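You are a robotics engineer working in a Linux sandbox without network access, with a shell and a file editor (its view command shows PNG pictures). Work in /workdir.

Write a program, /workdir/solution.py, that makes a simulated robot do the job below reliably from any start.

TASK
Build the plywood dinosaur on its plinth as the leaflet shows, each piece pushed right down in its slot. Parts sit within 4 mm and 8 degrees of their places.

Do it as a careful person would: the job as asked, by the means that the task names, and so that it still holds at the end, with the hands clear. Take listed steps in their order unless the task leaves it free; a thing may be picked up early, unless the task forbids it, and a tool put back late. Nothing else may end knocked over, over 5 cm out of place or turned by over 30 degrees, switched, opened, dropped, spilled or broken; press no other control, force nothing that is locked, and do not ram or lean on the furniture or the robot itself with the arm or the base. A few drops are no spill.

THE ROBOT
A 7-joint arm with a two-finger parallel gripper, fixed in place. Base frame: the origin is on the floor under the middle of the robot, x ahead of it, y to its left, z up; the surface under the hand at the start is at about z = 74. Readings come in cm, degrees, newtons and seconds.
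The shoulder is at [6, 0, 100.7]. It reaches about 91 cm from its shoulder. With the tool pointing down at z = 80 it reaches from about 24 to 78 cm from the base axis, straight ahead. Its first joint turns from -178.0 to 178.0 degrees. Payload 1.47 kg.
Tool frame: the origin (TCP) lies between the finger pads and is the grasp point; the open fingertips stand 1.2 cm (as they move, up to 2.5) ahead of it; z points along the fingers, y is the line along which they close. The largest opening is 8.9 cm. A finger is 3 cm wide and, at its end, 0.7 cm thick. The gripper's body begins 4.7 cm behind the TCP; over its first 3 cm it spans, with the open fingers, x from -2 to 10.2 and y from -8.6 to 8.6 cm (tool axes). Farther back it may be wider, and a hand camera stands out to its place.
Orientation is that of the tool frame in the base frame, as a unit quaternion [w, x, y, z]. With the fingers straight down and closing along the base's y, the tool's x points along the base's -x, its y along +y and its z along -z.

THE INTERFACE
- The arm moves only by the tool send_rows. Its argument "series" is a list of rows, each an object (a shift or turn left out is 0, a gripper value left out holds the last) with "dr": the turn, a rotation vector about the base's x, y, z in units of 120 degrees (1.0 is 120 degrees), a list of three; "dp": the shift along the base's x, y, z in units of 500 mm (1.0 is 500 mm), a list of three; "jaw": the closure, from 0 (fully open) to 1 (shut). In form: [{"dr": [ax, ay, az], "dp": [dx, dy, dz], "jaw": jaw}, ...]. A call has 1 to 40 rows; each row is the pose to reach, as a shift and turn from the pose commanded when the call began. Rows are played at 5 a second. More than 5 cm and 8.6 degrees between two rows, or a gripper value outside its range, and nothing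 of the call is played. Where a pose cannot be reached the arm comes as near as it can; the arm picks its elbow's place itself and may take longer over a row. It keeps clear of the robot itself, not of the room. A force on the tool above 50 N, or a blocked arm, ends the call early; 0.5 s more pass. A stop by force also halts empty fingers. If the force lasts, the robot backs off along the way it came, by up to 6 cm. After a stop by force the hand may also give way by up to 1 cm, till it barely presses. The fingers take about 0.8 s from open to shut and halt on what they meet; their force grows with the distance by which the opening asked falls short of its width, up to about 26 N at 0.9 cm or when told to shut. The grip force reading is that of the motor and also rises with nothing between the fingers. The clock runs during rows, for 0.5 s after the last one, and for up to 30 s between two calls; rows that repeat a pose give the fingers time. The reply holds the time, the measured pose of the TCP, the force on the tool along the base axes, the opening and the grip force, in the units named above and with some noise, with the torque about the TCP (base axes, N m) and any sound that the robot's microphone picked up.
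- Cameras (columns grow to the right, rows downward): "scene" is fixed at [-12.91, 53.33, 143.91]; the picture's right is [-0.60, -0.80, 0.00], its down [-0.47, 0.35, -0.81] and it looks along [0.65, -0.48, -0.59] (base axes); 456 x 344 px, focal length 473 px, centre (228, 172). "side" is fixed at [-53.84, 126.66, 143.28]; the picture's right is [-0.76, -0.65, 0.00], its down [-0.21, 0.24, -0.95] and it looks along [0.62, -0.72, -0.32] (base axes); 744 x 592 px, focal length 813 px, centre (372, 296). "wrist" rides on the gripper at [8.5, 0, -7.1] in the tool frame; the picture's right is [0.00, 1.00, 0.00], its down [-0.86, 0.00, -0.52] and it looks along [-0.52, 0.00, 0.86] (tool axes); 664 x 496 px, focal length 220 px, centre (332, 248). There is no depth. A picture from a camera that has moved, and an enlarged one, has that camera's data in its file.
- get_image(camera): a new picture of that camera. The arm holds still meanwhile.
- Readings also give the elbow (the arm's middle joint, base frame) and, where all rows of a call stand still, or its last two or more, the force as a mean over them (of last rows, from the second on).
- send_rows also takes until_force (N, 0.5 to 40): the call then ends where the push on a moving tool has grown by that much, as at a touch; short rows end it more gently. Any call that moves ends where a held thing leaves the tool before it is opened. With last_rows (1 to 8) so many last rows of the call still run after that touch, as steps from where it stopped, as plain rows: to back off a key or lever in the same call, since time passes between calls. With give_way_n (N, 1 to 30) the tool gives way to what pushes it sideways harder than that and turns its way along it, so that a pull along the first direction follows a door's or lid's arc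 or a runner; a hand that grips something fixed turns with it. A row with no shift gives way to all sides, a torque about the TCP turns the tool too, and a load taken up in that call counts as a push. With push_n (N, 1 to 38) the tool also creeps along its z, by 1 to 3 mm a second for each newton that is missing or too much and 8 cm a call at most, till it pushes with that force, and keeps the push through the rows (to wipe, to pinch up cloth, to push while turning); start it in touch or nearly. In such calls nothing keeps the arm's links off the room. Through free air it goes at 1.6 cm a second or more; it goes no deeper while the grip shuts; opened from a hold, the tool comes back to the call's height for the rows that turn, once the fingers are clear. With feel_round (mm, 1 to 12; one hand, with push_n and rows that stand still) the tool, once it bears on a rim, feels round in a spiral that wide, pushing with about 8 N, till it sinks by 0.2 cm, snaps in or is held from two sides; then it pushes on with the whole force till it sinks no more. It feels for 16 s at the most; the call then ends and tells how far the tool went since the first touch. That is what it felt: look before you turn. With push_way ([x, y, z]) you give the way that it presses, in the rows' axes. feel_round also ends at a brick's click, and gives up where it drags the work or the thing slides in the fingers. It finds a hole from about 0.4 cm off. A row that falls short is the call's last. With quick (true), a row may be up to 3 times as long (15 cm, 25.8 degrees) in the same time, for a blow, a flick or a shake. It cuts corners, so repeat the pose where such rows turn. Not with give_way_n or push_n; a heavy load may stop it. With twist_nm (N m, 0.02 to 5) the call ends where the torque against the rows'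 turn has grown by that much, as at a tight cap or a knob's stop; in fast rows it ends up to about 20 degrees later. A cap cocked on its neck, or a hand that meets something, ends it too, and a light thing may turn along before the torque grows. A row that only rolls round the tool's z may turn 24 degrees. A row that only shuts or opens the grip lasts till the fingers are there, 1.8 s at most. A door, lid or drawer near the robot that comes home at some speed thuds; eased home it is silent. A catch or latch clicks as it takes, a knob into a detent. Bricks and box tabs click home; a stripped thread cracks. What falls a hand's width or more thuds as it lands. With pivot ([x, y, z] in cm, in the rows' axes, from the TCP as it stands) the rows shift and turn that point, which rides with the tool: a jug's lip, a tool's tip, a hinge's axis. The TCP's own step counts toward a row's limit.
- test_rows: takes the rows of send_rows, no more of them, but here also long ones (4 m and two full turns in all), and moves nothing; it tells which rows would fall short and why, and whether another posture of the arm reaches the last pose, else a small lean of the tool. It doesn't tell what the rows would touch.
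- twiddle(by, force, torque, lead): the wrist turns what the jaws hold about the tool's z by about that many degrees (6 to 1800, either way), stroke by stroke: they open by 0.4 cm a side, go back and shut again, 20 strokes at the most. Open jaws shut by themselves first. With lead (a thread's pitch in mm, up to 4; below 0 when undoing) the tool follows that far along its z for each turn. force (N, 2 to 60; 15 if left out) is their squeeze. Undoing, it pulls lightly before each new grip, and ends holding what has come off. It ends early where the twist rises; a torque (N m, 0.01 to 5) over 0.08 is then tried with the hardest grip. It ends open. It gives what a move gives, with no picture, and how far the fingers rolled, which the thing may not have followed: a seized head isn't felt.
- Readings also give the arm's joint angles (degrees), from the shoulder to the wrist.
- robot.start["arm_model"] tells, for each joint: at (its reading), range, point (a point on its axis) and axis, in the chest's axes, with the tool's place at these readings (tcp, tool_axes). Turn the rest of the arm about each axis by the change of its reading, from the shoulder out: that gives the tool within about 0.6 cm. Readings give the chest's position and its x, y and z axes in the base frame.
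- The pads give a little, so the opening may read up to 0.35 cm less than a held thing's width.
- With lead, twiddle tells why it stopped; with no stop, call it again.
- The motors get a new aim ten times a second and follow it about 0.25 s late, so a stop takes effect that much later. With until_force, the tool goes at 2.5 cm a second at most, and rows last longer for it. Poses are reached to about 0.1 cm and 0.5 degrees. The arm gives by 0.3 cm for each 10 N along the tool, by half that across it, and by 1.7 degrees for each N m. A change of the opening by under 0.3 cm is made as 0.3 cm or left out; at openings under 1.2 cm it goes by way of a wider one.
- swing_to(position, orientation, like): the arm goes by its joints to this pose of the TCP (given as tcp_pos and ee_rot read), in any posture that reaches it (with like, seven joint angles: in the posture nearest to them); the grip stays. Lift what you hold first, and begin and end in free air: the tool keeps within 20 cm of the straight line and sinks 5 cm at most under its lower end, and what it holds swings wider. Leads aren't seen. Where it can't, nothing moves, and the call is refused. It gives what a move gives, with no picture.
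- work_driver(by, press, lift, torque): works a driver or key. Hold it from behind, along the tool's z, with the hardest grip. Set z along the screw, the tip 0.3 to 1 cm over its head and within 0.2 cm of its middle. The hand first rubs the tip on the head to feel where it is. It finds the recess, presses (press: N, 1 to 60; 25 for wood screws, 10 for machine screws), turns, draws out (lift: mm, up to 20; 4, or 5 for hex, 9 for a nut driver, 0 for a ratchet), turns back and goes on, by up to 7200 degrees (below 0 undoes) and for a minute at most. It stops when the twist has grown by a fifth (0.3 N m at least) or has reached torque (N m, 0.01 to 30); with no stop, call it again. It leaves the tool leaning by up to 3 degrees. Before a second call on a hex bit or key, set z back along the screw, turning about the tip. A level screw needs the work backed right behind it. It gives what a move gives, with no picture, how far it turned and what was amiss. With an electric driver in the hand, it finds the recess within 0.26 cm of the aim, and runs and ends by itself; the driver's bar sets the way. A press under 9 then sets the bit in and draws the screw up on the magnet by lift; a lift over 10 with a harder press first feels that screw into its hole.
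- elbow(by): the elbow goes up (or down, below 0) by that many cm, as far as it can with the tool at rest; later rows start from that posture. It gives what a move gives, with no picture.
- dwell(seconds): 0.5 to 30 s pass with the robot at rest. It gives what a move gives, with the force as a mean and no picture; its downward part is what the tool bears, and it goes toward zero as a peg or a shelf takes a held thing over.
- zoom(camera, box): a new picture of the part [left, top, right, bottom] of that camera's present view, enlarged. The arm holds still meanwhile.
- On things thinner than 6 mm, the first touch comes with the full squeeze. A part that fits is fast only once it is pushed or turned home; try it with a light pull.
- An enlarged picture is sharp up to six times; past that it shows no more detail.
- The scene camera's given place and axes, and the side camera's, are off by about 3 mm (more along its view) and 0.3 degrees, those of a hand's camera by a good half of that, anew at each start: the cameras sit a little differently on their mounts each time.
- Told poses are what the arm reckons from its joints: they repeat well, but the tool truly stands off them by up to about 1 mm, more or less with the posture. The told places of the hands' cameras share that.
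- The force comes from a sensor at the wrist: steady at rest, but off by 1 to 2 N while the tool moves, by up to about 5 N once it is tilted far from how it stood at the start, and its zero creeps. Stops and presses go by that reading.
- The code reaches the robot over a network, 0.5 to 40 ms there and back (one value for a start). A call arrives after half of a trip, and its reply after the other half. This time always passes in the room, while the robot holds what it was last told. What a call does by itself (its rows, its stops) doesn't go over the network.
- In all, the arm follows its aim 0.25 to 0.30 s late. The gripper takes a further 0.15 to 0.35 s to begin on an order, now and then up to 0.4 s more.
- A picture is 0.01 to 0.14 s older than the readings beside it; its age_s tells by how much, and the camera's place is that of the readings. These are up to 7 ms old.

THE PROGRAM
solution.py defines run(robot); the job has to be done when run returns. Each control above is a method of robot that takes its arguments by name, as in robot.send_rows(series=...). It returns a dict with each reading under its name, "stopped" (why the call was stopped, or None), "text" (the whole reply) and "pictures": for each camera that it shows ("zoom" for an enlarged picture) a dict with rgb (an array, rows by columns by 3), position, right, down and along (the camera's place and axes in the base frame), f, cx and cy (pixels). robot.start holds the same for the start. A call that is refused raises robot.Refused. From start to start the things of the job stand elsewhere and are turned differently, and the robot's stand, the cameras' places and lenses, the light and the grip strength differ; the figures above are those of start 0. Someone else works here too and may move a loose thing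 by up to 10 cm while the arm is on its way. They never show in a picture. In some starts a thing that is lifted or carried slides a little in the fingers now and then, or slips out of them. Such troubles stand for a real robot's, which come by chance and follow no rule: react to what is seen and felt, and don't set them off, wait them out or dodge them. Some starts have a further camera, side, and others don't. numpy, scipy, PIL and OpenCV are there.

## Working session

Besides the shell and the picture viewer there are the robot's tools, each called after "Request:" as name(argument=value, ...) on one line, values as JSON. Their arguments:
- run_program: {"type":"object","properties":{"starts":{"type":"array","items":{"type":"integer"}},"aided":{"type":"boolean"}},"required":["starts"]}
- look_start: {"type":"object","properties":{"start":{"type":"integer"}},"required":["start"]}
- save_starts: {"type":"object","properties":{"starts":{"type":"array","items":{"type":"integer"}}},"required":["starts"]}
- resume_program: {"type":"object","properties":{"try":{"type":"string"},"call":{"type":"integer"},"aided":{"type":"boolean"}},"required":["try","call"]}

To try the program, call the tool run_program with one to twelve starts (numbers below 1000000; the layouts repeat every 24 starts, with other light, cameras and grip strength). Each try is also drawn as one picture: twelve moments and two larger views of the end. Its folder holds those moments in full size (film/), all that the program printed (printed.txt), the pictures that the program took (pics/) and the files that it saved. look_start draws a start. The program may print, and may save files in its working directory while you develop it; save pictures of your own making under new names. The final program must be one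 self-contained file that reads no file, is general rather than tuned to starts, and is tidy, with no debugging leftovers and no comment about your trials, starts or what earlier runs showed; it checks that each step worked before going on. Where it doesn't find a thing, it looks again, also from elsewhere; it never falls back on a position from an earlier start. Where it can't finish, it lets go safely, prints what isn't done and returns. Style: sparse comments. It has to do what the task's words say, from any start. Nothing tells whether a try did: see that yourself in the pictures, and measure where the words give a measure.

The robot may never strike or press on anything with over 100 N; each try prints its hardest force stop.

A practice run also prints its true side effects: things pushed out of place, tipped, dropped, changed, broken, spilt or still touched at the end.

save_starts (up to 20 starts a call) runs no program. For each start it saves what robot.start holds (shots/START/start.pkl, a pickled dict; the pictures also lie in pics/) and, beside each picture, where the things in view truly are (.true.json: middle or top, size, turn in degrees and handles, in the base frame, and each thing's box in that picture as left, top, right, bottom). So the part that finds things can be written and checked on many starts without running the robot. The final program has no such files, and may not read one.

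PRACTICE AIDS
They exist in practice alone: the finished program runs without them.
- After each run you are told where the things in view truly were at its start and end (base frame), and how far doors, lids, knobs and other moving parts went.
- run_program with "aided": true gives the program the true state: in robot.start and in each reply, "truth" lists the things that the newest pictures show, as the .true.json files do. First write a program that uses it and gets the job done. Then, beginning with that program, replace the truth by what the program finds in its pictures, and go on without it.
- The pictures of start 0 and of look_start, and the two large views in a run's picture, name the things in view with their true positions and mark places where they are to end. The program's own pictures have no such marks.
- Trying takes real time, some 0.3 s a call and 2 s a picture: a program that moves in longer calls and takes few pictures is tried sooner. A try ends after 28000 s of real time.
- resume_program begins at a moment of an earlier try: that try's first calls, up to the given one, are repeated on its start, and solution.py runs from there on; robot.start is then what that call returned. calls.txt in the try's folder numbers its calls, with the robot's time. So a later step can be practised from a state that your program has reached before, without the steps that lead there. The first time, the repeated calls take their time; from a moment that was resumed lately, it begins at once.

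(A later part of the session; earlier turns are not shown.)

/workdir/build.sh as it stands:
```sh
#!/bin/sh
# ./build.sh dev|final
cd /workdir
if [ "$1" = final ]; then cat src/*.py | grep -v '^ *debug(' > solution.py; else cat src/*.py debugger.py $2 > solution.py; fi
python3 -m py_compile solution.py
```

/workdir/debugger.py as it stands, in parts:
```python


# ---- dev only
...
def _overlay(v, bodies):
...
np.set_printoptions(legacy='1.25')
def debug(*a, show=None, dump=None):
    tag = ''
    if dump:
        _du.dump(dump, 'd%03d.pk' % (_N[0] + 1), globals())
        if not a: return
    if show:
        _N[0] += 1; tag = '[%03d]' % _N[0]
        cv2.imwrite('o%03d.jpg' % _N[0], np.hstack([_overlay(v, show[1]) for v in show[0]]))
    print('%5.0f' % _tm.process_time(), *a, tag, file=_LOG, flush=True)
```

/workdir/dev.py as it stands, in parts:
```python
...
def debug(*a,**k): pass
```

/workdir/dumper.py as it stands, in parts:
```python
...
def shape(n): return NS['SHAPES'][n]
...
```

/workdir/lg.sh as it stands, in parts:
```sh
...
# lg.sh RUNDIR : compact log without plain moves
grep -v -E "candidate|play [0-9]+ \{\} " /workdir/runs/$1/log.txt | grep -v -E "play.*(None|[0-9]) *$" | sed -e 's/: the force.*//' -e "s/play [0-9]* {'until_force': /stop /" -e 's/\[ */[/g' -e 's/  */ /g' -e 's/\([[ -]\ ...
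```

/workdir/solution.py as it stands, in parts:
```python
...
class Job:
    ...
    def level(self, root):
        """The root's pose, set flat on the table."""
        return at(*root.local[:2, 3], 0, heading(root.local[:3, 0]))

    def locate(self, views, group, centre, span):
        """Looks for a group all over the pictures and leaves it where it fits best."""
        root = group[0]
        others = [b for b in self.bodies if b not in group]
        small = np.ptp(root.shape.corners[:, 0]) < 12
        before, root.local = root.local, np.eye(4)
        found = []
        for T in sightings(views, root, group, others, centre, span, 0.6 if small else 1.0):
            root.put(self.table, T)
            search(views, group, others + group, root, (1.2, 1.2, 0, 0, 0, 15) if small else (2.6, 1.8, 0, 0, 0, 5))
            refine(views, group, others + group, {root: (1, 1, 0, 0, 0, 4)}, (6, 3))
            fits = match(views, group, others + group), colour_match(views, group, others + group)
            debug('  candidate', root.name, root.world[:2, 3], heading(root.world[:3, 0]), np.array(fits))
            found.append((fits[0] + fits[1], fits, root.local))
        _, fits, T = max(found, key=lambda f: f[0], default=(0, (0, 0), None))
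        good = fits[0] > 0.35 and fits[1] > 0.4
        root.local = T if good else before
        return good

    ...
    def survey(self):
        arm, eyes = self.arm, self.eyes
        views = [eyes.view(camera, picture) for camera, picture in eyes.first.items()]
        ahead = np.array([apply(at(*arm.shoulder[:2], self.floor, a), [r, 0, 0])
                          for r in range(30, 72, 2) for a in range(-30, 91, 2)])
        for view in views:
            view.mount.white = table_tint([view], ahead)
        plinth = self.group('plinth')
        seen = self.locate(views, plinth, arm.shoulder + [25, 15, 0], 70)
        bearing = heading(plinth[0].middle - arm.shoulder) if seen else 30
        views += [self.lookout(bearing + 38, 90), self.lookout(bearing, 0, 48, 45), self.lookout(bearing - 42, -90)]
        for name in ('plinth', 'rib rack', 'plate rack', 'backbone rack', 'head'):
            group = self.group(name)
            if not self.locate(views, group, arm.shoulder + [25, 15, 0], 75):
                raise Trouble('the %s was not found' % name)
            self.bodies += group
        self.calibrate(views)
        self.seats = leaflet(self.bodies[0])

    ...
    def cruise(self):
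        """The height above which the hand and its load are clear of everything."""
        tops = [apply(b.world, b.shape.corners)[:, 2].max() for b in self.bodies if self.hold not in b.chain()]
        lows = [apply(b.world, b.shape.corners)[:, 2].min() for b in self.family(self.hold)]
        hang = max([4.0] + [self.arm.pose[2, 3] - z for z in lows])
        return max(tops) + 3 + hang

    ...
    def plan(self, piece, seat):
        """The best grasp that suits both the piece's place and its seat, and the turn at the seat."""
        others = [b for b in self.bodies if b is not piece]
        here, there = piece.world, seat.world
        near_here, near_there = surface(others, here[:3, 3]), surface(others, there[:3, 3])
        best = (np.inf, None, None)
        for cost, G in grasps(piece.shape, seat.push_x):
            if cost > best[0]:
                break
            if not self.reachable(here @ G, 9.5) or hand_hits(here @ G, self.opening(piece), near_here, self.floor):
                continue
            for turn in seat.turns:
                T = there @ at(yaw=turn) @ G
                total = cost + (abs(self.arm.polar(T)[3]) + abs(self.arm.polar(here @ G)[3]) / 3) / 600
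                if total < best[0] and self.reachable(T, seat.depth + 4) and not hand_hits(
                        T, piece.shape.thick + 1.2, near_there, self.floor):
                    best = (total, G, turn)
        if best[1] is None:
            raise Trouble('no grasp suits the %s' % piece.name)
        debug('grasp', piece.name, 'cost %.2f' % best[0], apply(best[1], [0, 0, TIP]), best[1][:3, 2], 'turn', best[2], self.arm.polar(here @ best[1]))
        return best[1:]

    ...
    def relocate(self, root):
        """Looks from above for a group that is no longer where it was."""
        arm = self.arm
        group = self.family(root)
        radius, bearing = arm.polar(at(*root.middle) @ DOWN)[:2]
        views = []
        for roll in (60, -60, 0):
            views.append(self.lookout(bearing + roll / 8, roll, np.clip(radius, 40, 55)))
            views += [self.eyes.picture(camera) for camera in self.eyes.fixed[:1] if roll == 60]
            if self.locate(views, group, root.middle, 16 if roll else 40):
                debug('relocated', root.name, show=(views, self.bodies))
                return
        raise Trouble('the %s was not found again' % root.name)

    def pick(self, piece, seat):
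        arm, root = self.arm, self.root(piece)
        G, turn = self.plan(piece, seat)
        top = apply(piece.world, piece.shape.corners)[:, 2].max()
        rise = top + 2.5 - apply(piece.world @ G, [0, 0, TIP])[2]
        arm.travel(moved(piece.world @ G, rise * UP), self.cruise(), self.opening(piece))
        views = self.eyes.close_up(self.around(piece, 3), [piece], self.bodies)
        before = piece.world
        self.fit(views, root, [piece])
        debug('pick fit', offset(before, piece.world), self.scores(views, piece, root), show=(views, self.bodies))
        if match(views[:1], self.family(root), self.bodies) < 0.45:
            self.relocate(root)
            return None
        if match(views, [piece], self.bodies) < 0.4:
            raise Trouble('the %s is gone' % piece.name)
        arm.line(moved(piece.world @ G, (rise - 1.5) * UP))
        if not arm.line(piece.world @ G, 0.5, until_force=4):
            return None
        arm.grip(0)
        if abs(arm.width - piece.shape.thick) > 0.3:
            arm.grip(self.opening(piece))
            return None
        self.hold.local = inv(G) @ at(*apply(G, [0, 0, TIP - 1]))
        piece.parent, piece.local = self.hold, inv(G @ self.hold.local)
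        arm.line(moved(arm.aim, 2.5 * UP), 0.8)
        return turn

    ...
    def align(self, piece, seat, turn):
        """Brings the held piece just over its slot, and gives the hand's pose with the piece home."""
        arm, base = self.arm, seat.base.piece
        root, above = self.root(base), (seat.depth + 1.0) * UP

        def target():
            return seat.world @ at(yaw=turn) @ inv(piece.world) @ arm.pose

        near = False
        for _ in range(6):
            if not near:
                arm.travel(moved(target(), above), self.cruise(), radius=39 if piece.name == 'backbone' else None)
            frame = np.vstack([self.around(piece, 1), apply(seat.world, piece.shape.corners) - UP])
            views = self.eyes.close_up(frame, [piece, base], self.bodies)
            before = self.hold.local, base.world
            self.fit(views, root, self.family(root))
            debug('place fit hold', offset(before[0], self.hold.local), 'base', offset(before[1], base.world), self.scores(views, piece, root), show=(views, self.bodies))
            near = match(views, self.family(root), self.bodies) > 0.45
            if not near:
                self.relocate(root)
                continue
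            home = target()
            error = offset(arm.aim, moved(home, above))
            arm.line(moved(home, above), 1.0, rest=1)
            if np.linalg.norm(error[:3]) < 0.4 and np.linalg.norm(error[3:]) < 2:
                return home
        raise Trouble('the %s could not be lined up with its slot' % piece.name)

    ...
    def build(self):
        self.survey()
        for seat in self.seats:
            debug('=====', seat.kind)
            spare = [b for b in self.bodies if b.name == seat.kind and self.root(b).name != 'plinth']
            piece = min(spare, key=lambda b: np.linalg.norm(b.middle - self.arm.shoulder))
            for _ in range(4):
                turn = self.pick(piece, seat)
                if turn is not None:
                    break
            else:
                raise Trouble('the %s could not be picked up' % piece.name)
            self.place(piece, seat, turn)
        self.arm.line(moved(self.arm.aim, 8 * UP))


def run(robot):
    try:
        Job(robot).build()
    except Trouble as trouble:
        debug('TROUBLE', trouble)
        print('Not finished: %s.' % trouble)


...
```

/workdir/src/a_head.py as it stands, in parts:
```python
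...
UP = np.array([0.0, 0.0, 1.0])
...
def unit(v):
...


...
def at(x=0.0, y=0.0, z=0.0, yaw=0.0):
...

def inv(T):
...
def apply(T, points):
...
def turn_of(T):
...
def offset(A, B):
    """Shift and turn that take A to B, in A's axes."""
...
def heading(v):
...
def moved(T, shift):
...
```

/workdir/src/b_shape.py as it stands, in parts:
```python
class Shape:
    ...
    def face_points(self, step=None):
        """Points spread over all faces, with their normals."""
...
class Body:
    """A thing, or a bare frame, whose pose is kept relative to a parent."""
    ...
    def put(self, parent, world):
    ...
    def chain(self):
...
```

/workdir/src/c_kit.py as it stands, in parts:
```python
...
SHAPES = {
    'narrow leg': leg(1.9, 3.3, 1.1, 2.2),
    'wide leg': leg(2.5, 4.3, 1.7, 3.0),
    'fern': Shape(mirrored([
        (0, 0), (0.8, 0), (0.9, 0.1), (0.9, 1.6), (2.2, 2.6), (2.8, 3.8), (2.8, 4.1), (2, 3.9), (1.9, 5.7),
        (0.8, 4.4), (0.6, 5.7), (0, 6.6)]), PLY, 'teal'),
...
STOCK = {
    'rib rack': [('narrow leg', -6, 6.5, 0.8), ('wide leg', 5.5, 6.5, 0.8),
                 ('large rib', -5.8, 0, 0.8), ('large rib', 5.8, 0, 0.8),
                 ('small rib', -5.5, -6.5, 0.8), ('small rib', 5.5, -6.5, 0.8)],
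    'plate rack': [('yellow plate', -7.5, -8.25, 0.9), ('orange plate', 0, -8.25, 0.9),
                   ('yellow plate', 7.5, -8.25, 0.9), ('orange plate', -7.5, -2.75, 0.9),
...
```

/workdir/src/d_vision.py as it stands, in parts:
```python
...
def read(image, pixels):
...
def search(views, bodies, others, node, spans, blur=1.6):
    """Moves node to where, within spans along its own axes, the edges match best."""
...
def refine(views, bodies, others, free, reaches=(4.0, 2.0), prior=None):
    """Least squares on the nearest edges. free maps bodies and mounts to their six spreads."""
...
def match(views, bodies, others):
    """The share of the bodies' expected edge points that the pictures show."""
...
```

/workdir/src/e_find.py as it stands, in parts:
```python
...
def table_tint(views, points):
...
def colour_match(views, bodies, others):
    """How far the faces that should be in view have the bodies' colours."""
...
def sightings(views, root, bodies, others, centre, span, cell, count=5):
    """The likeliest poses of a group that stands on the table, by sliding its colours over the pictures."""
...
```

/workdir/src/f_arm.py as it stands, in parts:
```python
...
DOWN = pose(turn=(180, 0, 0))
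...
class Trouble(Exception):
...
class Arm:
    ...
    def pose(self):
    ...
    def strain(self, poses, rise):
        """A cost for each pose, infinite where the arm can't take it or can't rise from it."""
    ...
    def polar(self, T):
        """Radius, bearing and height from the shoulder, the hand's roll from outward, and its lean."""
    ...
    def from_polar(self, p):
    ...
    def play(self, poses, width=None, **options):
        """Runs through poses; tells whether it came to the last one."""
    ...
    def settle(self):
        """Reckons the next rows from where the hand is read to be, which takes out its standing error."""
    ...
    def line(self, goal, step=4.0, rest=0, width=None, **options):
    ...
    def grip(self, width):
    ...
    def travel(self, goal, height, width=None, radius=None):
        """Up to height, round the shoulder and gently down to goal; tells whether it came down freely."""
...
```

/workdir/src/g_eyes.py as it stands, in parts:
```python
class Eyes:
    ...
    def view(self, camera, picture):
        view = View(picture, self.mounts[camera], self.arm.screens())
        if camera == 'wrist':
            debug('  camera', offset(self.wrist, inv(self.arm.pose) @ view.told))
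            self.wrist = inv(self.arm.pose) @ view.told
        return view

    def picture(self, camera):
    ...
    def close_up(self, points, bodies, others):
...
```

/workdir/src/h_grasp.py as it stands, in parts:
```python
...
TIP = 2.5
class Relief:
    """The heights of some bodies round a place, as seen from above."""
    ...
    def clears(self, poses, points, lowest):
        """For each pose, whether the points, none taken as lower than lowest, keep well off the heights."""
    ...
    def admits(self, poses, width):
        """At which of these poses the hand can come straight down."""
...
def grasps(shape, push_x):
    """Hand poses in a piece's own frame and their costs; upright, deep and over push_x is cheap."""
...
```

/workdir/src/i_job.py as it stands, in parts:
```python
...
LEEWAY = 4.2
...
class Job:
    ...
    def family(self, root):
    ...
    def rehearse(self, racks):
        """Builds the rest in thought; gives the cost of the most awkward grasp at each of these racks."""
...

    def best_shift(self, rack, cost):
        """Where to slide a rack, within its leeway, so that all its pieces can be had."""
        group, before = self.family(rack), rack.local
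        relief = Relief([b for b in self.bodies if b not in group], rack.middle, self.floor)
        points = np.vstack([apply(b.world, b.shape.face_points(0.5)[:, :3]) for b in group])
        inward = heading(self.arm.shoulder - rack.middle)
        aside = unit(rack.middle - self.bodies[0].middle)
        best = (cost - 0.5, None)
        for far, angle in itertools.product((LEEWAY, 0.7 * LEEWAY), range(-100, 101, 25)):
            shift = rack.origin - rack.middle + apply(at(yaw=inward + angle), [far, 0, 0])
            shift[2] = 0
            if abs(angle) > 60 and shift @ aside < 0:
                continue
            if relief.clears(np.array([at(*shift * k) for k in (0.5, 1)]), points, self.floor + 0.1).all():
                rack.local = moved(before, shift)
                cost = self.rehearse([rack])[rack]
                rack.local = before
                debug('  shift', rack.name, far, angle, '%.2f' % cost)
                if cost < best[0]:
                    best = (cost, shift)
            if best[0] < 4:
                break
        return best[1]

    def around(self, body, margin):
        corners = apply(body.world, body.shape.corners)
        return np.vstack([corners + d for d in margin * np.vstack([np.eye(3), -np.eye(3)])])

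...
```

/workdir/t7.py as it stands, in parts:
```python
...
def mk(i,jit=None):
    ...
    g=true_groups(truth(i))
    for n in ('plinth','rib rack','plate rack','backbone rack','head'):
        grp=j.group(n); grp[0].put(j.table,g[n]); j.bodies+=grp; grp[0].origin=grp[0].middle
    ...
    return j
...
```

```bash
cd /workdir && python3 - <<'E'
s=open('src/i_job.py').read()
a=s.index('    def best_shift(self'); b=s.index('    def around(self, body, margin):')
new='''    def free_to_slide(self, roots, shift):
        group = [b for root in roots for b in self.family(root)]
        relief = Relief([b for b in self.bodies if b not in group], roots[0].middle, self.floor)
        points = np.vstack([apply(b.world, b.shape.face_points(0.5)[:, :3]) for b in group])
        return relief.clears(np.array([at(*shift * k) for k in (0.5, 1)]), points, self.floor + 0.1).all()

    def best_shift(self, rack, cost):
        """How to slide a rack, within its leeway, so that all its pieces can be had, and what to slide."""
        head = [b for b in self.bodies if b.name == 'head' and b.parent is self.table]
        inward = heading(self.arm.shoulder - rack.middle)
        aside = rack.middle - self.bodies[0].middle
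        before = rack.local
        best = (cost - 0.7, None, [])
        for far, angle in itertools.product((LEEWAY, 0.7 * LEEWAY), sorted(range(-100, 101, 20), key=abs)):
            shift = (rack.origin - rack.middle + apply(at(yaw=inward + angle), [far, 0, 0])) * [1, 1, 0]
            roots = [rack] if self.free_to_slide([rack], shift) else head + [rack]
            if best[0] < 4.5 or (abs(angle) > 50 and shift @ aside < 0) or not self.free_to_slide(roots, shift):
                continue
            rack.local = moved(before, shift)
            cost = self.rehearse([rack])[rack] + 0.5 * (len(roots) - 1)
            rack.local = before
            debug('  shift', rack.name, far, angle, '%.2f' % cost)
            if cost < best[0]:
                best = (cost, shift, roots)
        return best

'''
s=s[:a]+new+s[b:]
open('src/i_job.py','w').write(s)
E
cat > t8.py <<'E'
from t7 import *
rng=np.random.default_rng(int(sys.argv[1]))
for n in range(int(sys.argv[2])):
    i=rng.integers(12); j=mk(i); roots=[b for b in j.bodies if b.parent is j.table]
    if n>=0:
      for r in roots:
        before=r.local
        for _ in range(30):
            r.local=moved(before@at(yaw=rng.uniform(-8,8)),np.r_[rng.uniform(-2,2,2),0])
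            if all(j.free_to_slide([r],apply(at(yaw=a),[.8,0,0])) for a in (0,90,180,270)): break
        else: r.local=before
        r.origin=r.middle
    w=j.rehearse(roots[1:]); out=[]
    for r,c in w.items():
        if c>5.5:
            b=j.best_shift(r,min(c,20)); out.append('%s %.1f->%.1f %s'%(r.name,c,b[0] if b[2] else c,len(b[2])))
    print(i,out,flush=True)
E
(python3 t8.py 1 30 > v/t8a.txt & python3 t8.py 2 30 > v/t8b.txt; wait; cat v/t8a.txt v/t8b.txt | grep -v '\[\]')
```

```text
6 ['rib rack inf->3.5 1', 'plate rack 5.5->5.5 0']
3 ['plate rack inf->5.5 1']
1 ['rib rack inf->5.9 2']
10 ['plate rack inf->5.9 1']
7 ['rib rack inf->3.4 1', 'plate rack inf->3.5 1']
6 ['rib rack inf->3.5 1']
3 ['plate rack inf->6.1 1']
5 ['plate rack 5.6->3.9 1']
11 ['rib rack inf->3.8 1']
2 ['rib rack inf->4.0 2', 'plate rack 6.0->4.2 1']
2 ['rib rack inf->4.0 2', 'plate rack inf->3.9 1']
6 ['rib rack inf->3.5 1', 'plate rack 6.0->4.1 1']
2 ['rib rack inf->4.0 2', 'plate rack 5.6->3.7 1']
1 ['rib rack inf->5.8 2']
7 ['rib rack inf->3.4 1']
9 ['rib rack inf->3.4 1']
7 ['rib rack inf->3.4 1']
5 ['plate rack inf->3.4 1']
6 ['rib rack inf->3.6 1']
8 ['rib rack inf->3.5 1']
1 ['rib rack inf->inf 0', 'plate rack inf->3.8 1']
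4 ['rib rack 5.8->4.3 1']
1 ['rib rack inf->9.1 2', 'plate rack 7.1->4.5 1']
10 ['plate rack inf->inf 0']
3 ['rib rack inf->3.8 1', 'plate rack inf->5.6 1']
10 ['plate rack inf->5.5 1']
11 ['rib rack inf->4.4 1']
2 ['rib rack inf->4.0 2', 'plate rack inf->6.0 1']
1 ['rib rack inf->5.4 1']
1 ['rib rack inf->5.8 1']
8 ['rib rack inf->5.0 1']
6 ['rib rack inf->3.5 1']
3 ['plate rack inf->7.5 1']
1 ['rib rack inf->6.3 1', 'plate rack 5.6->3.5 1']
1 ['rib rack inf->6.1 2', 'plate rack 6.1->3.5 1']
1 ['rib rack inf->7.1 2', 'plate rack 5.6->3.5 1']
10 ['plate rack inf->6.0 1']
3 ['plate rack inf->5.1 1']
0 ['plate rack inf->4.0 1']
```

```bash
cd /workdir && cat > src/i_job.py <<'E'
# ---------------------------------------------------------------- the leaflet

FOOT = 0.8


class Seat:
    """A piece's place on its base, how far it slides in, and where along it a push is borne."""

    def __init__(self, kind, base, local, depth, push_x=0.0):
        self.kind, self.base, self.local, self.depth, self.push_x = kind, base, local, depth, push_x
        self.piece = None
        self.turns = (0,) if kind in ('backbone', 'head') else (0, 180)
        # A firm push on the neck or the tail would tip the backbone out of its legs.
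        self.delicate = kind in ('head', 'tail spikes')

    @property
    def world(self):
        return self.base.piece.world @ self.local

    def miss(self):
        """How far the piece is off its place, and by how much it is turned."""
        D, middle = inv(self.world) @ self.piece.world, self.piece.shape.middle
        return np.linalg.norm(apply(D, middle) - middle), np.linalg.norm(turn_of(D))

    def sits(self):
        far, turn = self.miss()
        return far < 0.27 and turn < (1.2 if self.kind == 'backbone' else 5.5)


def leaflet(plinth):
    ground = Seat('plinth', None, None, 0)
    ground.piece = plinth
    seats = [Seat('wide leg', ground, at(5, 0, FOOT, 90), 2 - FOOT),
             Seat('narrow leg', ground, at(-10, 0, FOOT, 90), 2 - FOOT),
             Seat('fern', ground, at(11.8, -4.2, FOOT), 2 - FOOT)]
    bone = Seat('backbone', ground, at(-2.5, 0, FOOT + 5), 3.1, 1.0)
    ribs = [Seat(kind, bone, at(x, 0, z, 90), 3.2) for kind, x, z in (
        ('small rib', -5, 1.5), ('large rib', 0, 1.8), ('large rib', 5, 2.2), ('small rib', 10, 2.6))]
    plates = [Seat(kind, rib, at(x, 0, z, 90), 2.3) for rib in ribs for x in (-1.8, 1.8)
              for kind, z in [('yellow plate', 4.7) if rib.kind == 'small rib' else ('orange plate', 6.1)]]
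    spikes = [Seat('tail spikes', bone, at(x, 0, z, 90), 2.1) for x, z in ((17, 4.0), (21.2, 3.8))]
    return seats + [bone, Seat('head', bone, at(-15, 0, 3.3), 1.3, -0.2)] + ribs + plates + spikes


E
cat > src/j_scene.py <<'E'
# ---------------------------------------------------------------- what is where

TABLE_BELOW_SHOULDER = 26.7

# Spreads of a pose: x, y, z, and the turns about them.
ON_TABLE = (0.4, 0.4, 0.08, 0.08, 0.08, 1.5)
IN_SLOT = (0.08, 0.04, 0.04, 0.8, 0.5, 0.5)
IN_HAND = (0.3, 0.05, 0.3, 0.3, 3.0, 0.3)
WOBBLE = (0.06, 0.06, 0.06, 0.04, 0.04, 0.04)


class Scene:
    """The model of the kit, kept up with the cameras."""

    def __init__(self, robot):
        self.arm = Arm(robot)
        self.eyes = Eyes(robot, self.arm)
        self.table = Body('table', local=at(z=self.arm.shoulder[2] - TABLE_BELOW_SHOULDER))
        self.hold = Body('hold', parent=self.arm.hand)
        self.bodies = []
        self.seats = []
        self.origins = {}

    @property
    def floor(self):
        return self.table.local[2, 3]

    def family(self, root):
        return [b for b in self.bodies if root in b.chain()]

    def root(self, body):
        return body.chain()[-2]

    def group(self, name):
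        root = Body(name, SHAPES[name], self.table)
        return [root] + [Body(kind, SHAPES[kind], root, at(x, y, z)) for kind, x, y, z in STOCK.get(name, [])]

    def level(self, root):
        """The root's pose, set flat on the table."""
        return at(*root.local[:2, 3], 0, heading(root.local[:3, 0]))

    def around(self, body, margin):
        corners = apply(body.world, body.shape.corners)
        return np.vstack([corners + d for d in margin * np.vstack([np.eye(3), -np.eye(3)])])

    def locate(self, views, group, centre, span):
        """Looks for a group all over the pictures and leaves it where it fits best."""
        root = group[0]
        others = [b for b in self.bodies if b not in group]
        small = np.ptp(root.shape.corners[:, 0]) < 12
        before, root.local = root.local, np.eye(4)
        found = []
        for T in sightings(views, root, group, others, centre, span, 0.6 if small else 1.0):
            root.put(self.table, T)
            search(views, group, others + group, root, (1.2, 1.2, 0, 0, 0, 15) if small else (2.6, 1.8, 0, 0, 0, 5))
            refine(views, group, others + group, {root: (1, 1, 0, 0, 0, 4)}, (6, 3))
            fits = match(views, group, others + group), colour_match(views, group, others + group)
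            debug('  candidate', root.name, root.world[:2, 3], heading(root.world[:3, 0]), np.array(fits))
            found.append((fits[0] + fits[1], fits, root.local))
        _, fits, T = max(found, key=lambda f: f[0], default=(0, (0, 0), None))
        good = fits[0] > 0.35 and fits[1] > 0.4
        root.local = T if good else before
        if good:
            self.origins[root] = root.middle
        return good

    def lookout(self, bearing, roll, radius=48, lean=0):
        height = max(self.floor + 29, self.cruise())
        self.arm.travel(self.arm.from_polar([radius, bearing, height, roll, 0, -lean, 0]), height)
        return self.eyes.picture('wrist')

    def cruise(self):
        """The height above which the hand and its load are clear of everything."""
        tops = [apply(b.world, b.shape.corners)[:, 2].max() for b in self.bodies if self.hold not in b.chain()]
        lows = [apply(b.world, b.shape.corners)[:, 2].min() for b in self.family(self.hold)]
        hang = max([4.0] + [self.arm.pose[2, 3] - z for z in lows])
        return max(tops, default=self.floor) + 3 + hang

    def survey(self):
        arm, eyes = self.arm, self.eyes
        views = [eyes.view(camera, picture) for camera, picture in eyes.first.items()]
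        ahead = np.array([apply(at(*arm.shoulder[:2], self.floor, a), [r, 0, 0])
                          for r in range(30, 72, 2) for a in range(-30, 91, 2)])
        for view in views:
            view.mount.white = table_tint([view], ahead)
        plinth = self.group('plinth')
        seen = self.locate(views, plinth, arm.shoulder + [25, 15, 0], 70)
        bearing = heading(plinth[0].middle - arm.shoulder) if seen else 30
        views += [self.lookout(bearing + 32, 90), self.lookout(bearing, 0, 48, 45), self.lookout(bearing - 32, -90)]
        for name in ('plinth', 'rib rack', 'plate rack', 'backbone rack', 'head'):
            group = self.group(name)
            if not self.locate(views, group, arm.shoulder + [25, 15, 0], 75):
                raise Trouble('the %s was not found' % name)
            self.bodies += group
        self.calibrate(views)
        self.seats = leaflet(self.bodies[0])

    def calibrate(self, views):
        free = {b: (1, 1, 0, 0, 0, 3) for b in self.bodies if b.parent is self.table}
        free.update({v.slack: WOBBLE for v in views if v.mount.name == 'wrist'})
        free.update({m: (0.2,) * 6 if name == 'wrist' else (0.4,) * 3 + (0.3,) * 3
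                     for name, m in self.eyes.mounts.items()})
        free[self.table] = (0, 0, 0.5, 0, 0, 0)
        refine(views, self.bodies, self.bodies, free, (8, 5, 3, 2, 2))
        debug('calibrated table %.2f' % self.floor, list(self.eyes.mounts))
        debug('match', [round(match([v], self.bodies, self.bodies), 2) for v in views], show=(views, self.bodies))

    def fit(self, views, root):
        """Fits a group, its pieces one by one, and what the hand holds."""
        group, held = self.family(root), self.family(self.hold)
        debug(dump=(self, views, root))
        free = {**{b: IN_SLOT for b in group}, root: ON_TABLE}
        free.update({v.slack: WOBBLE for v in views if v.mount.name != 'wrist'})
        prior = {root: self.level(root)}
        if held:
            free[self.hold] = IN_HAND
            search(views, held, self.bodies, self.hold, (0.6, 0, 0.6, 0, 6, 0), 2.5)
        search(views, group, self.bodies, root, (0.3, 0.3, 0, 0, 0, 1), 2.5)
        refine(views, group + held, self.bodies, free, (8, 4, 2), prior)

    def relocate(self, root):
        """Looks from above for a group that is no longer where it was."""
        arm = self.arm
        group = self.family(root)
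        radius, bearing = arm.polar(at(*root.middle) @ DOWN)[:2]
        views = []
        for roll in (60, -60, 0):
            views.append(self.lookout(bearing + roll / 8, roll, np.clip(radius, 40, 55)))
            views += [self.eyes.picture(camera) for camera in self.eyes.fixed[:1] if roll == 60]
            if self.locate(views, group, root.middle, 16 if roll else 40):
                debug('RELOCATED', root.name, show=(views, self.bodies))
                return
        raise Trouble('the %s was not found again' % root.name)


E
cat > src/k_plan.py <<'E'
# ---------------------------------------------------------------- thinking ahead

LEEWAY = 4.2
AWKWARD = 6.0


def opening(piece):
    return piece.shape.thick + 2.0


class Planner(Scene):
    def relief(self, without, centre):
        return Relief([b for b in self.bodies if not set(without) & set(b.chain())], centre, self.floor)

    def plan(self, piece, goals, push_x=0.0, moving=None):
        """The cheapest grasp that suits the piece's place and one of the goals: cost, grasp, goal's number."""
        costs, poses = grasps(piece.shape, push_x)
        costs = costs + self.arm.strain(piece.world @ poses, 9.5) / 2
        totals = np.array([costs + self.arm.strain(T @ poses, 7) for T in goals])
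        here = Relief([b for b in self.bodies if b is not piece], piece.middle, self.floor)
        there = self.relief([moving or piece], goals[0][:3, 3])
        order = np.argsort(totals, axis=None)[:np.isfinite(totals).sum()]
        for part in np.split(order, [40, 200, 600]):
            k, i = np.unravel_index(part, totals.shape)
            free = here.admits(piece.world @ poses[i], opening(piece))
            free[free] = there.admits(np.array(goals)[k[free]] @ poses[i[free]], piece.shape.thick + 1.2)
            if free.any():
                k, i = k[free][0], i[free][0]
                return totals[k, i], poses[i], k
        return np.inf, None, 0

    def overhung(self, piece):
        """Whether something stands in the way of lifting the piece straight up."""
        relief = self.relief([self.root(piece)], piece.middle)
        return not relief.clears(piece.world[None], piece.shape.face_points(0.4)[:, :3], self.floor + 2.3)[0]

    def spares(self, seat):
        return [b for b in self.bodies if b.name == seat.kind and all(s.piece is not b for s in self.seats)]

    def choose(self, seat):
        """The piece that is easiest to bring to a seat: cost, piece, grasp and the turn at the seat."""
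        options = []
        for piece in [seat.piece] if seat.piece else self.spares(seat):
            goals = [seat.world @ at(yaw=turn) for turn in seat.turns]
            cost, G, k = (np.inf, None, 0) if self.overhung(piece) else self.plan(piece, goals, seat.push_x)
            options.append((cost, piece, G, seat.turns[k]))
        return min(options, key=lambda o: o[0])

    def rehearse(self, rack):
        """Builds the rest in thought; gives the cost of the most awkward grasp at this rack."""
        saved = [(b, b.parent, b.local) for b in self.bodies]
        empty = [seat for seat in self.seats if seat.piece is None]
        worst = 0.0
        for seat in empty:
            piece = self.spares(seat)[0]
            if self.root(piece) is rack:
                cost, piece = self.choose(seat)[:2]
                worst = max(worst, min(cost, 20))
            seat.piece, piece.parent, piece.local = piece, seat.base.piece, seat.local
        for seat in empty:
            seat.piece = None
        for body, parent, local in saved:
            body.parent, body.local = parent, local
        return worst

    def free_to_slide(self, roots, shift):
        points = np.vstack([apply(b.world, b.shape.face_points(0.5)[:, :3]) for r in roots for b in self.family(r)])
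        steps = np.array([at(*shift * k) for k in (0.5, 1)])
        return self.relief(roots, roots[0].middle).clears(steps, points, self.floor + 0.1).all()

    def best_shift(self, rack):
        """What to slide and by how much, within the rack's leeway, so that all its pieces can be had."""
        best = (self.rehearse(rack) - 0.7, [], None)
        debug('rehearsed', rack.name, '%.1f' % (best[0] + 0.7))
        if best[0] < AWKWARD - 0.7:
            return best[1:]
        head = [b for b in self.bodies if b.name == 'head' and b.parent is self.table]
        inward = heading(self.arm.shoulder - rack.middle)
        aside = rack.middle - self.bodies[0].middle
        before = rack.local
        for far, angle in itertools.product((LEEWAY, 0.7 * LEEWAY), sorted(range(-100, 101, 20), key=abs)):
            shift = (self.origins[rack] - rack.middle + apply(at(yaw=inward + angle), [far, 0, 0])) * [1, 1, 0]
            roots = [rack] if self.free_to_slide([rack], shift) else head + [rack]
            if best[0] < 4.5 or (abs(angle) > 50 and shift @ aside < 0) or not self.free_to_slide(roots, shift):
                continue
            rack.local = moved(before, shift)
            cost = self.rehearse(rack) + 0.5 * (len(roots) - 1)
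            rack.local = before
            if cost < best[0]:
                best = (cost, roots, shift)
        debug('best shift', '%.1f' % best[0], [r.name for r in best[1]], best[2])
        return best[1:]

    def handle(self, root, shift):
        """The piece and grasp by which a group is best slid."""
        options = []
        for piece in self.family(root)[1:] or [root]:
            cost, G, _ = self.plan(piece, [moved(piece.world, shift)], moving=root)
            lever = abs(np.cross(piece.middle - root.middle, unit(shift))[2])
            options.append((cost + 0.3 * lever + 20 * self.overhung(piece), piece, G))
        return min(options, key=lambda o: o[0])[1:]


E
cat > src/l_job.py <<'E'
# ---------------------------------------------------------------- the job

class Job(Planner):
    def look(self, piece, root, frame):
        """Fits a group from close by; tells whether it is where it was thought to be."""
        views = self.eyes.close_up(frame, [piece], self.bodies)
        before = self.hold.local, root.world, piece.local
        self.fit(views, root)
        debug('  fit hold', offset(before[0], self.hold.local), 'root', offset(before[1], root.world)[[0, 1, 2, 5]], 'piece', offset(before[2], piece.local), scores(self, views, piece, root), show=(views, self.bodies))
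        return views, match(views[:1], self.family(root), self.bodies) > 0.42

    def take(self, piece, G):
        """Looks at a piece from just above and grips it; tells whether it is between the fingers."""
        arm, root = self.arm, self.root(piece)
        debug('take', piece.name, apply(G, [0, 0, TIP]), G[:3, 2], arm.polar(piece.world @ G))
        top = apply(piece.world, piece.shape.corners)[:, 2].max()
        rise = top + 2.5 - apply(piece.world @ G, [0, 0, TIP])[2]
        arm.travel(moved(piece.world @ G, rise * UP), self.cruise(), opening(piece))
        views, there = self.look(piece, root, self.around(piece, 3))
        if not there:
            self.relocate(root)
            self.crowded = True
            return False
        if match(views, [piece], self.bodies) < 0.35:
            raise Trouble('the %s is gone' % piece.name)
        arm.settle()
        arm.line(moved(piece.world @ G, (rise - 1.5) * UP))
        if not arm.line(piece.world @ G, 0.5, until_force=4):
            return False
        arm.grip(0)
        if abs(arm.width - piece.shape.thick) > 0.3:
            arm.grip(opening(piece))
            return False
        return True

    def lift(self, piece, G):
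        self.hold.local = at(z=TIP - 1) @ inv(pose(turn=turn_of(G)))
        piece.parent, piece.local = self.hold, inv(G @ self.hold.local)
        self.arm.line(moved(self.arm.aim, 2.5 * UP), 0.8)

    def let_go(self, piece):
        self.arm.grip(piece.shape.thick + 1.2)
        self.arm.line(moved(self.arm.aim, 5 * UP), 1.5, rest=1)

    def slide(self, root, shift):
        arm = self.arm
        piece, G = self.handle(root, shift)
        if G is None or not self.take(piece, G):
            return False
        start = arm.pose
        arm.line(moved(arm.aim, shift), 0.4, until_force=14)
        root.local = moved(root.local, (arm.pose - start)[:3, 3] * [1, 1, 0])
        debug('slid', (arm.pose - start)[:3, 3], arm.force)
        self.let_go(piece)
        views = self.eyes.close_up(self.around(root, 2), [root], self.bodies)
        search(views, self.family(root), self.bodies, root, (0.8, 0.8, 0, 0, 0, 5), 2.5)
        self.fit(views, root)
        debug('  now off by', root.middle - self.origins[root], scores(self, views, piece, root), show=(views, self.bodies))
        return True

    def make_room(self):
        """Slides a rack a little where a piece is out of reach or would end up under the dinosaur."""
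        self.crowded = False
        for rack in [b for b in self.bodies if b.name in ('rib rack', 'plate rack')]:
            for _ in range(3):
                roots, shift = self.best_shift(rack)
                if not roots or np.linalg.norm(shift) < 0.5:
                    break
                all(self.slide(root, shift) for root in roots)

    def align(self, piece, seat, turn):
        """Brings the held piece just over its slot, and gives the hand's pose with the piece home."""
        arm, base = self.arm, seat.base.piece
        root, above = self.root(base), (seat.depth + 1.0) * UP

        def target():
            return seat.world @ at(yaw=turn) @ inv(piece.world) @ arm.pose

        for _ in range(6):
            goal = moved(target(), above)
            if np.linalg.norm((goal - arm.pose)[:2, 3]) > 2:
                arm.travel(goal, self.cruise(), radius=39 if piece.name == 'backbone' else None)
            else:
                arm.line(goal, 1.0, rest=1)
            self.check_hold(piece)
            frame = np.vstack([self.around(piece, 1), apply(seat.world, piece.shape.corners) - UP])
            views, there = self.look(piece, root, frame)
            if not there:
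                self.relocate(root)
                self.crowded = True
                continue
            home = target()
            error = offset(arm.pose, moved(home, above))
            arm.settle()
            if np.linalg.norm(error[:3]) < 0.45 and np.linalg.norm(error[3:]) < 2:
                return home
        raise Trouble('the %s could not be lined up with its slot' % piece.name)

    def check_hold(self, piece):
        if abs(self.arm.width - piece.shape.thick) > 0.3:
            raise Trouble('the %s slipped out of the fingers' % piece.name)

    def insert(self, home, seat):
        """Lowers the piece into its slot, and works it in with small circles where it catches."""
        arm = self.arm
        step, force, sink = (0.06, 1.0, 0.15) if seat.delicate else (0.15, 3.0, 0.3)

        def gap():
            return (arm.pose - home)[2, 3]

        arm.line(moved(home, (seat.depth + 0.3) * UP), 0.5, rest=2)
        calm = arm.force
        debug('  over', offset(home, moved(arm.pose, -(seat.depth + 0.3) * UP)))
        radii, last = [0.14, 0.2, 0.28], np.inf
        for _ in range(7):
            arm.line(moved(arm.aim, -(gap() + (0 if seat.delicate else 0.2)) * UP), step, rest=1, until_force=force)
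            debug('  gap', (arm.pose - home)[:3, 3], arm.force - calm)
            if last - gap() < 0.25:
                radii.pop(0)
            if gap() < 0.22 or not radii:
                break
            last, centre = gap(), arm.aim
            turns = np.linspace(0, 1, 25)[1:]
            end = moved(centre, -sink * UP)
            arm.play([moved(centre, apply(at(yaw=1080 * k), [radii[0], 0, -sink * k])) for k in turns] + [end] * 2)
            debug('  wiggled %.2f' % radii[0], (arm.pose - home)[:3, 3], arm.force - calm)
            arm.line(moved(end, 0.015 * (arm.force - calm)))
        return gap() < 0.22

    def place(self, piece, seat, turn):
        arm, base = self.arm, seat.base.piece
        for _ in range(4):
            home = self.align(piece, seat, turn)
            if self.insert(home, seat):
                break
            debug('NOT IN')
            arm.line(moved(arm.aim, (seat.depth + 1.0 - (arm.pose - home)[2, 3]) * UP), 0.5)
        else:
            raise Trouble('the %s does not go into its slot' % piece.name)
        piece.put(base, seat.world)
        seat.piece = piece
        self.let_go(piece)
        views, _ = self.look(piece, self.root(base), self.around(piece, 2))
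        debug('seated', [(s.kind, np.array(s.miss())) for s in self.seats if s.piece and (s is seat or not s.sits())])

    def fill(self, seat):
        for _ in range(5):
            if self.crowded:
                self.make_room()
            cost, piece, G, turn = self.choose(seat)
            if G is None:
                raise Trouble('no grasp suits the %s' % piece.name)
            if self.take(piece, G):
                self.lift(piece, G)
                return self.place(piece, seat, turn)
        raise Trouble('the %s could not be picked up' % seat.kind)

    def build(self):
        self.survey()
        self.crowded = True
        for seat in self.seats:
            debug('=====', seat.kind)
            self.fill(seat)
        self.arm.line(moved(self.arm.aim, 8 * UP))


def run(robot):
    try:
        Job(robot).build()
    except Trouble as trouble:
        debug('TROUBLE', trouble)
        print('Not finished: %s.' % trouble)
E
cat >> debugger.py <<'E'
def scores(job, views, piece, root):
    return np.array([[f([v], b, job.bodies) for v in views] for b in ([piece], job.family(root)) for f in (match, colour_match)]).ravel()
E
sed -i 's/if c in(.View.,.Body.,.Arm.,.Eyes.,.Job.,.Seat.):/if c in("View","Body","Arm","Eyes","Job","Seat"):/' dumper.py
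sed -i "s/debug('play', len(rows), options, width, 'off'.*/debug('play', len(rows), options, width, 'off', (self.pose - part[-1])[:3, 3], 'F', self.force, 'w', self.width, self.stopped, text=self.text)/" src/f_arm.py
python3 - <<'E'
s=open('/workdir/debugger.py').read()
s=s.replace("def debug(*a, show=None, dump=None):\n    tag = ''","_TXT = open('texts.txt', 'w')\ndef debug(*a, show=None, dump=None, text=None):\n    tag = ''\n    if text:\n        print(text.replace('\\n', ' | '), file=_TXT, flush=True)")
open('/workdir/debugger.py','w').write(s)
s=open('/workdir/src/g_eyes.py').read()
s=s.replace("            debug('  camera', offset(self.wrist, inv(self.arm.pose) @ view.told))\n","")
open('/workdir/src/g_eyes.py','w').write(s)
E
sh build.sh dev
```

```text
(no output)
```

Request:
run_program(starts=[1,2], aided=true)

```text
start 1: the program ran to its end; ended at 803 s after 390 calls; force stops 0; side effects: none; picture: runs/017_start1/film.png
truly, at the start (base frame, cm): dinosaur plinth middle [40.7, 45.9, 75.0], turned -62.0 degrees; narrow leg piece middle [20.8, 81.6, 78.8], turned -46.0 degrees; wide leg piece middle [28.8, 73.4, 78.8], turned -46.0 degrees; backbone piece middle [30.9, 29.9, 79.4], turned -47.0 degrees; head piece middle [18.5, 54.9, 75.7], turned -125.0 degrees; small rib piece middle [11.8, 72.3, 78.3], turned -46.0 degrees; yellow back plate middle [53.4, 24.6, 77.1], turned -61.0 degrees; yellow back plate middle [61.8, 20.8, 77.1], turned -61.0 degrees; large rib piece middle [16.2, 77.0, 79.0], turned -46.0 degrees; orange back plate middle [57.0, 18.1, 77.7], turned -61.0 degrees; orange back plate middle [58.1, 27.3, 77.7], turned -61.0 degrees; large rib piece middle [24.3, 68.6, 79.0], turned -46.0 degrees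; orange back plate middle [65.5, 14.3, 77.7], turned -61.0 degrees; orange back plate middle [66.6, 23.5, 77.7], turned -61.0 degrees; small rib piece middle [19.4, 64.3, 78.3], turned -46.0 degrees; yellow back plate middle [60.7, 11.6, 77.1], turned -61.0 degrees
truly, at the end (base frame, cm): dinosaur plinth middle [40.7, 45.9, 75.0], turned -62.0 degrees; narrow leg piece middle [36.0, 54.7, 78.8], turned -152.0 degrees; wide leg piece middle [43.1, 41.5, 78.8], turned -152.0 degrees; backbone piece middle [41.6, 44.2, 84.3], turned -62.0 degrees; head piece middle [31.7, 62.6, 84.8], turned -62.0 degrees; small rib piece middle [37.2, 52.5, 84.8], turned -151.0 degrees; yellow back plate middle [45.8, 40.1, 89.3], turned 118.0 degrees; yellow back plate middle [38.7, 53.4, 88.2], turned 119.0 degrees; large rib piece middle [41.9, 43.7, 86.2], turned -153.0 degrees; orange back plate middle [41.1, 49.0, 90.5], turned 118.0 degrees; orange back plate middle [43.5, 44.5, 90.9], turned 118.0 degrees; large rib piece middle [39.5, 48.1, 85.8], turned -152.0 degrees; orange back plate middle [37.9, 47.2, 90.5], turned 118.0 degrees; orange back plate middle [40.3, 42.8, 90.9], turned 117.0 degrees; small rib piece middle [44.2, 39.3, 85.9], turned -152.0 degrees; yellow back plate middle [35.6, 51.6, 88.2], turned 120.0 degrees

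start 2: the program ran to its end; ended at 798 s after 408 calls; force stops 0; side effects: none; picture: runs/017_start2/film.png
truly, at the start (base frame, cm): dinosaur plinth middle [46.2, 35.3, 75.0], turned -48.0 degrees; narrow leg piece middle [23.1, 64.7, 78.8], turned -38.0 degrees; wide leg piece middle [32.1, 57.6, 78.8], turned -38.0 degrees; backbone piece middle [30.5, 19.4, 79.4], turned -42.0 degrees; head piece middle [11.3, 47.3, 75.7], turned 76.0 degrees; small rib piece middle [15.4, 54.2, 78.3], turned -38.0 degrees; yellow back plate middle [59.5, 14.1, 77.1], turned -50.0 degrees; yellow back plate middle [68.6, 11.8, 77.1], turned -50.0 degrees; large rib piece middle [19.2, 59.5, 79.0], turned -38.0 degrees; orange back plate middle [64.3, 8.3, 77.7], turned -50.0 degrees; orange back plate middle [63.8, 17.6, 77.7], turned -50.0 degrees; large rib piece middle [28.3, 52.3, 79.0], turned -38.0 degrees; orange back plate middle [73.3, 6.1, 77.7], turned -50.0 degrees; orange back plate middle [72.8, 15.3, 77.7], turned -50.0 degrees; small rib piece middle [24.0, 47.4, 78.3], turned -38.0 degrees; yellow back plate middle [69.1, 2.5, 77.1], turned -50.0 degrees
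truly, at the end (base frame, cm): dinosaur plinth middle [46.2, 35.4, 75.0], turned -48.0 degrees; narrow leg piece middle [39.5, 42.8, 78.8], turned -138.0 degrees; wide leg piece middle [49.6, 31.7, 78.8], turned -138.0 degrees; backbone piece middle [47.5, 34.0, 84.3], turned -48.0 degrees; head piece middle [33.4, 49.4, 84.8], turned -48.0 degrees; small rib piece middle [41.1, 40.9, 84.8], turned -138.0 degrees; yellow back plate middle [49.9, 28.6, 89.3], turned -48.0 degrees; yellow back plate middle [42.5, 42.1, 88.2], turned 133.0 degrees; large rib piece middle [44.5, 37.2, 85.8], turned -138.0 degrees; orange back plate middle [45.9, 38.4, 90.5], turned 133.0 degrees; orange back plate middle [49.2, 34.7, 90.9], turned -48.0 degrees; large rib piece middle [47.9, 33.5, 86.2], turned -138.0 degrees; orange back plate middle [43.2, 36.0, 90.5], turned 132.0 degrees; orange back plate middle [46.5, 32.3, 90.9], turned -48.0 degrees; small rib piece middle [51.2, 29.8, 85.9], turned -137.0 degrees; yellow back plate middle [39.8, 39.7, 88.2], turned 132.0 degrees
```

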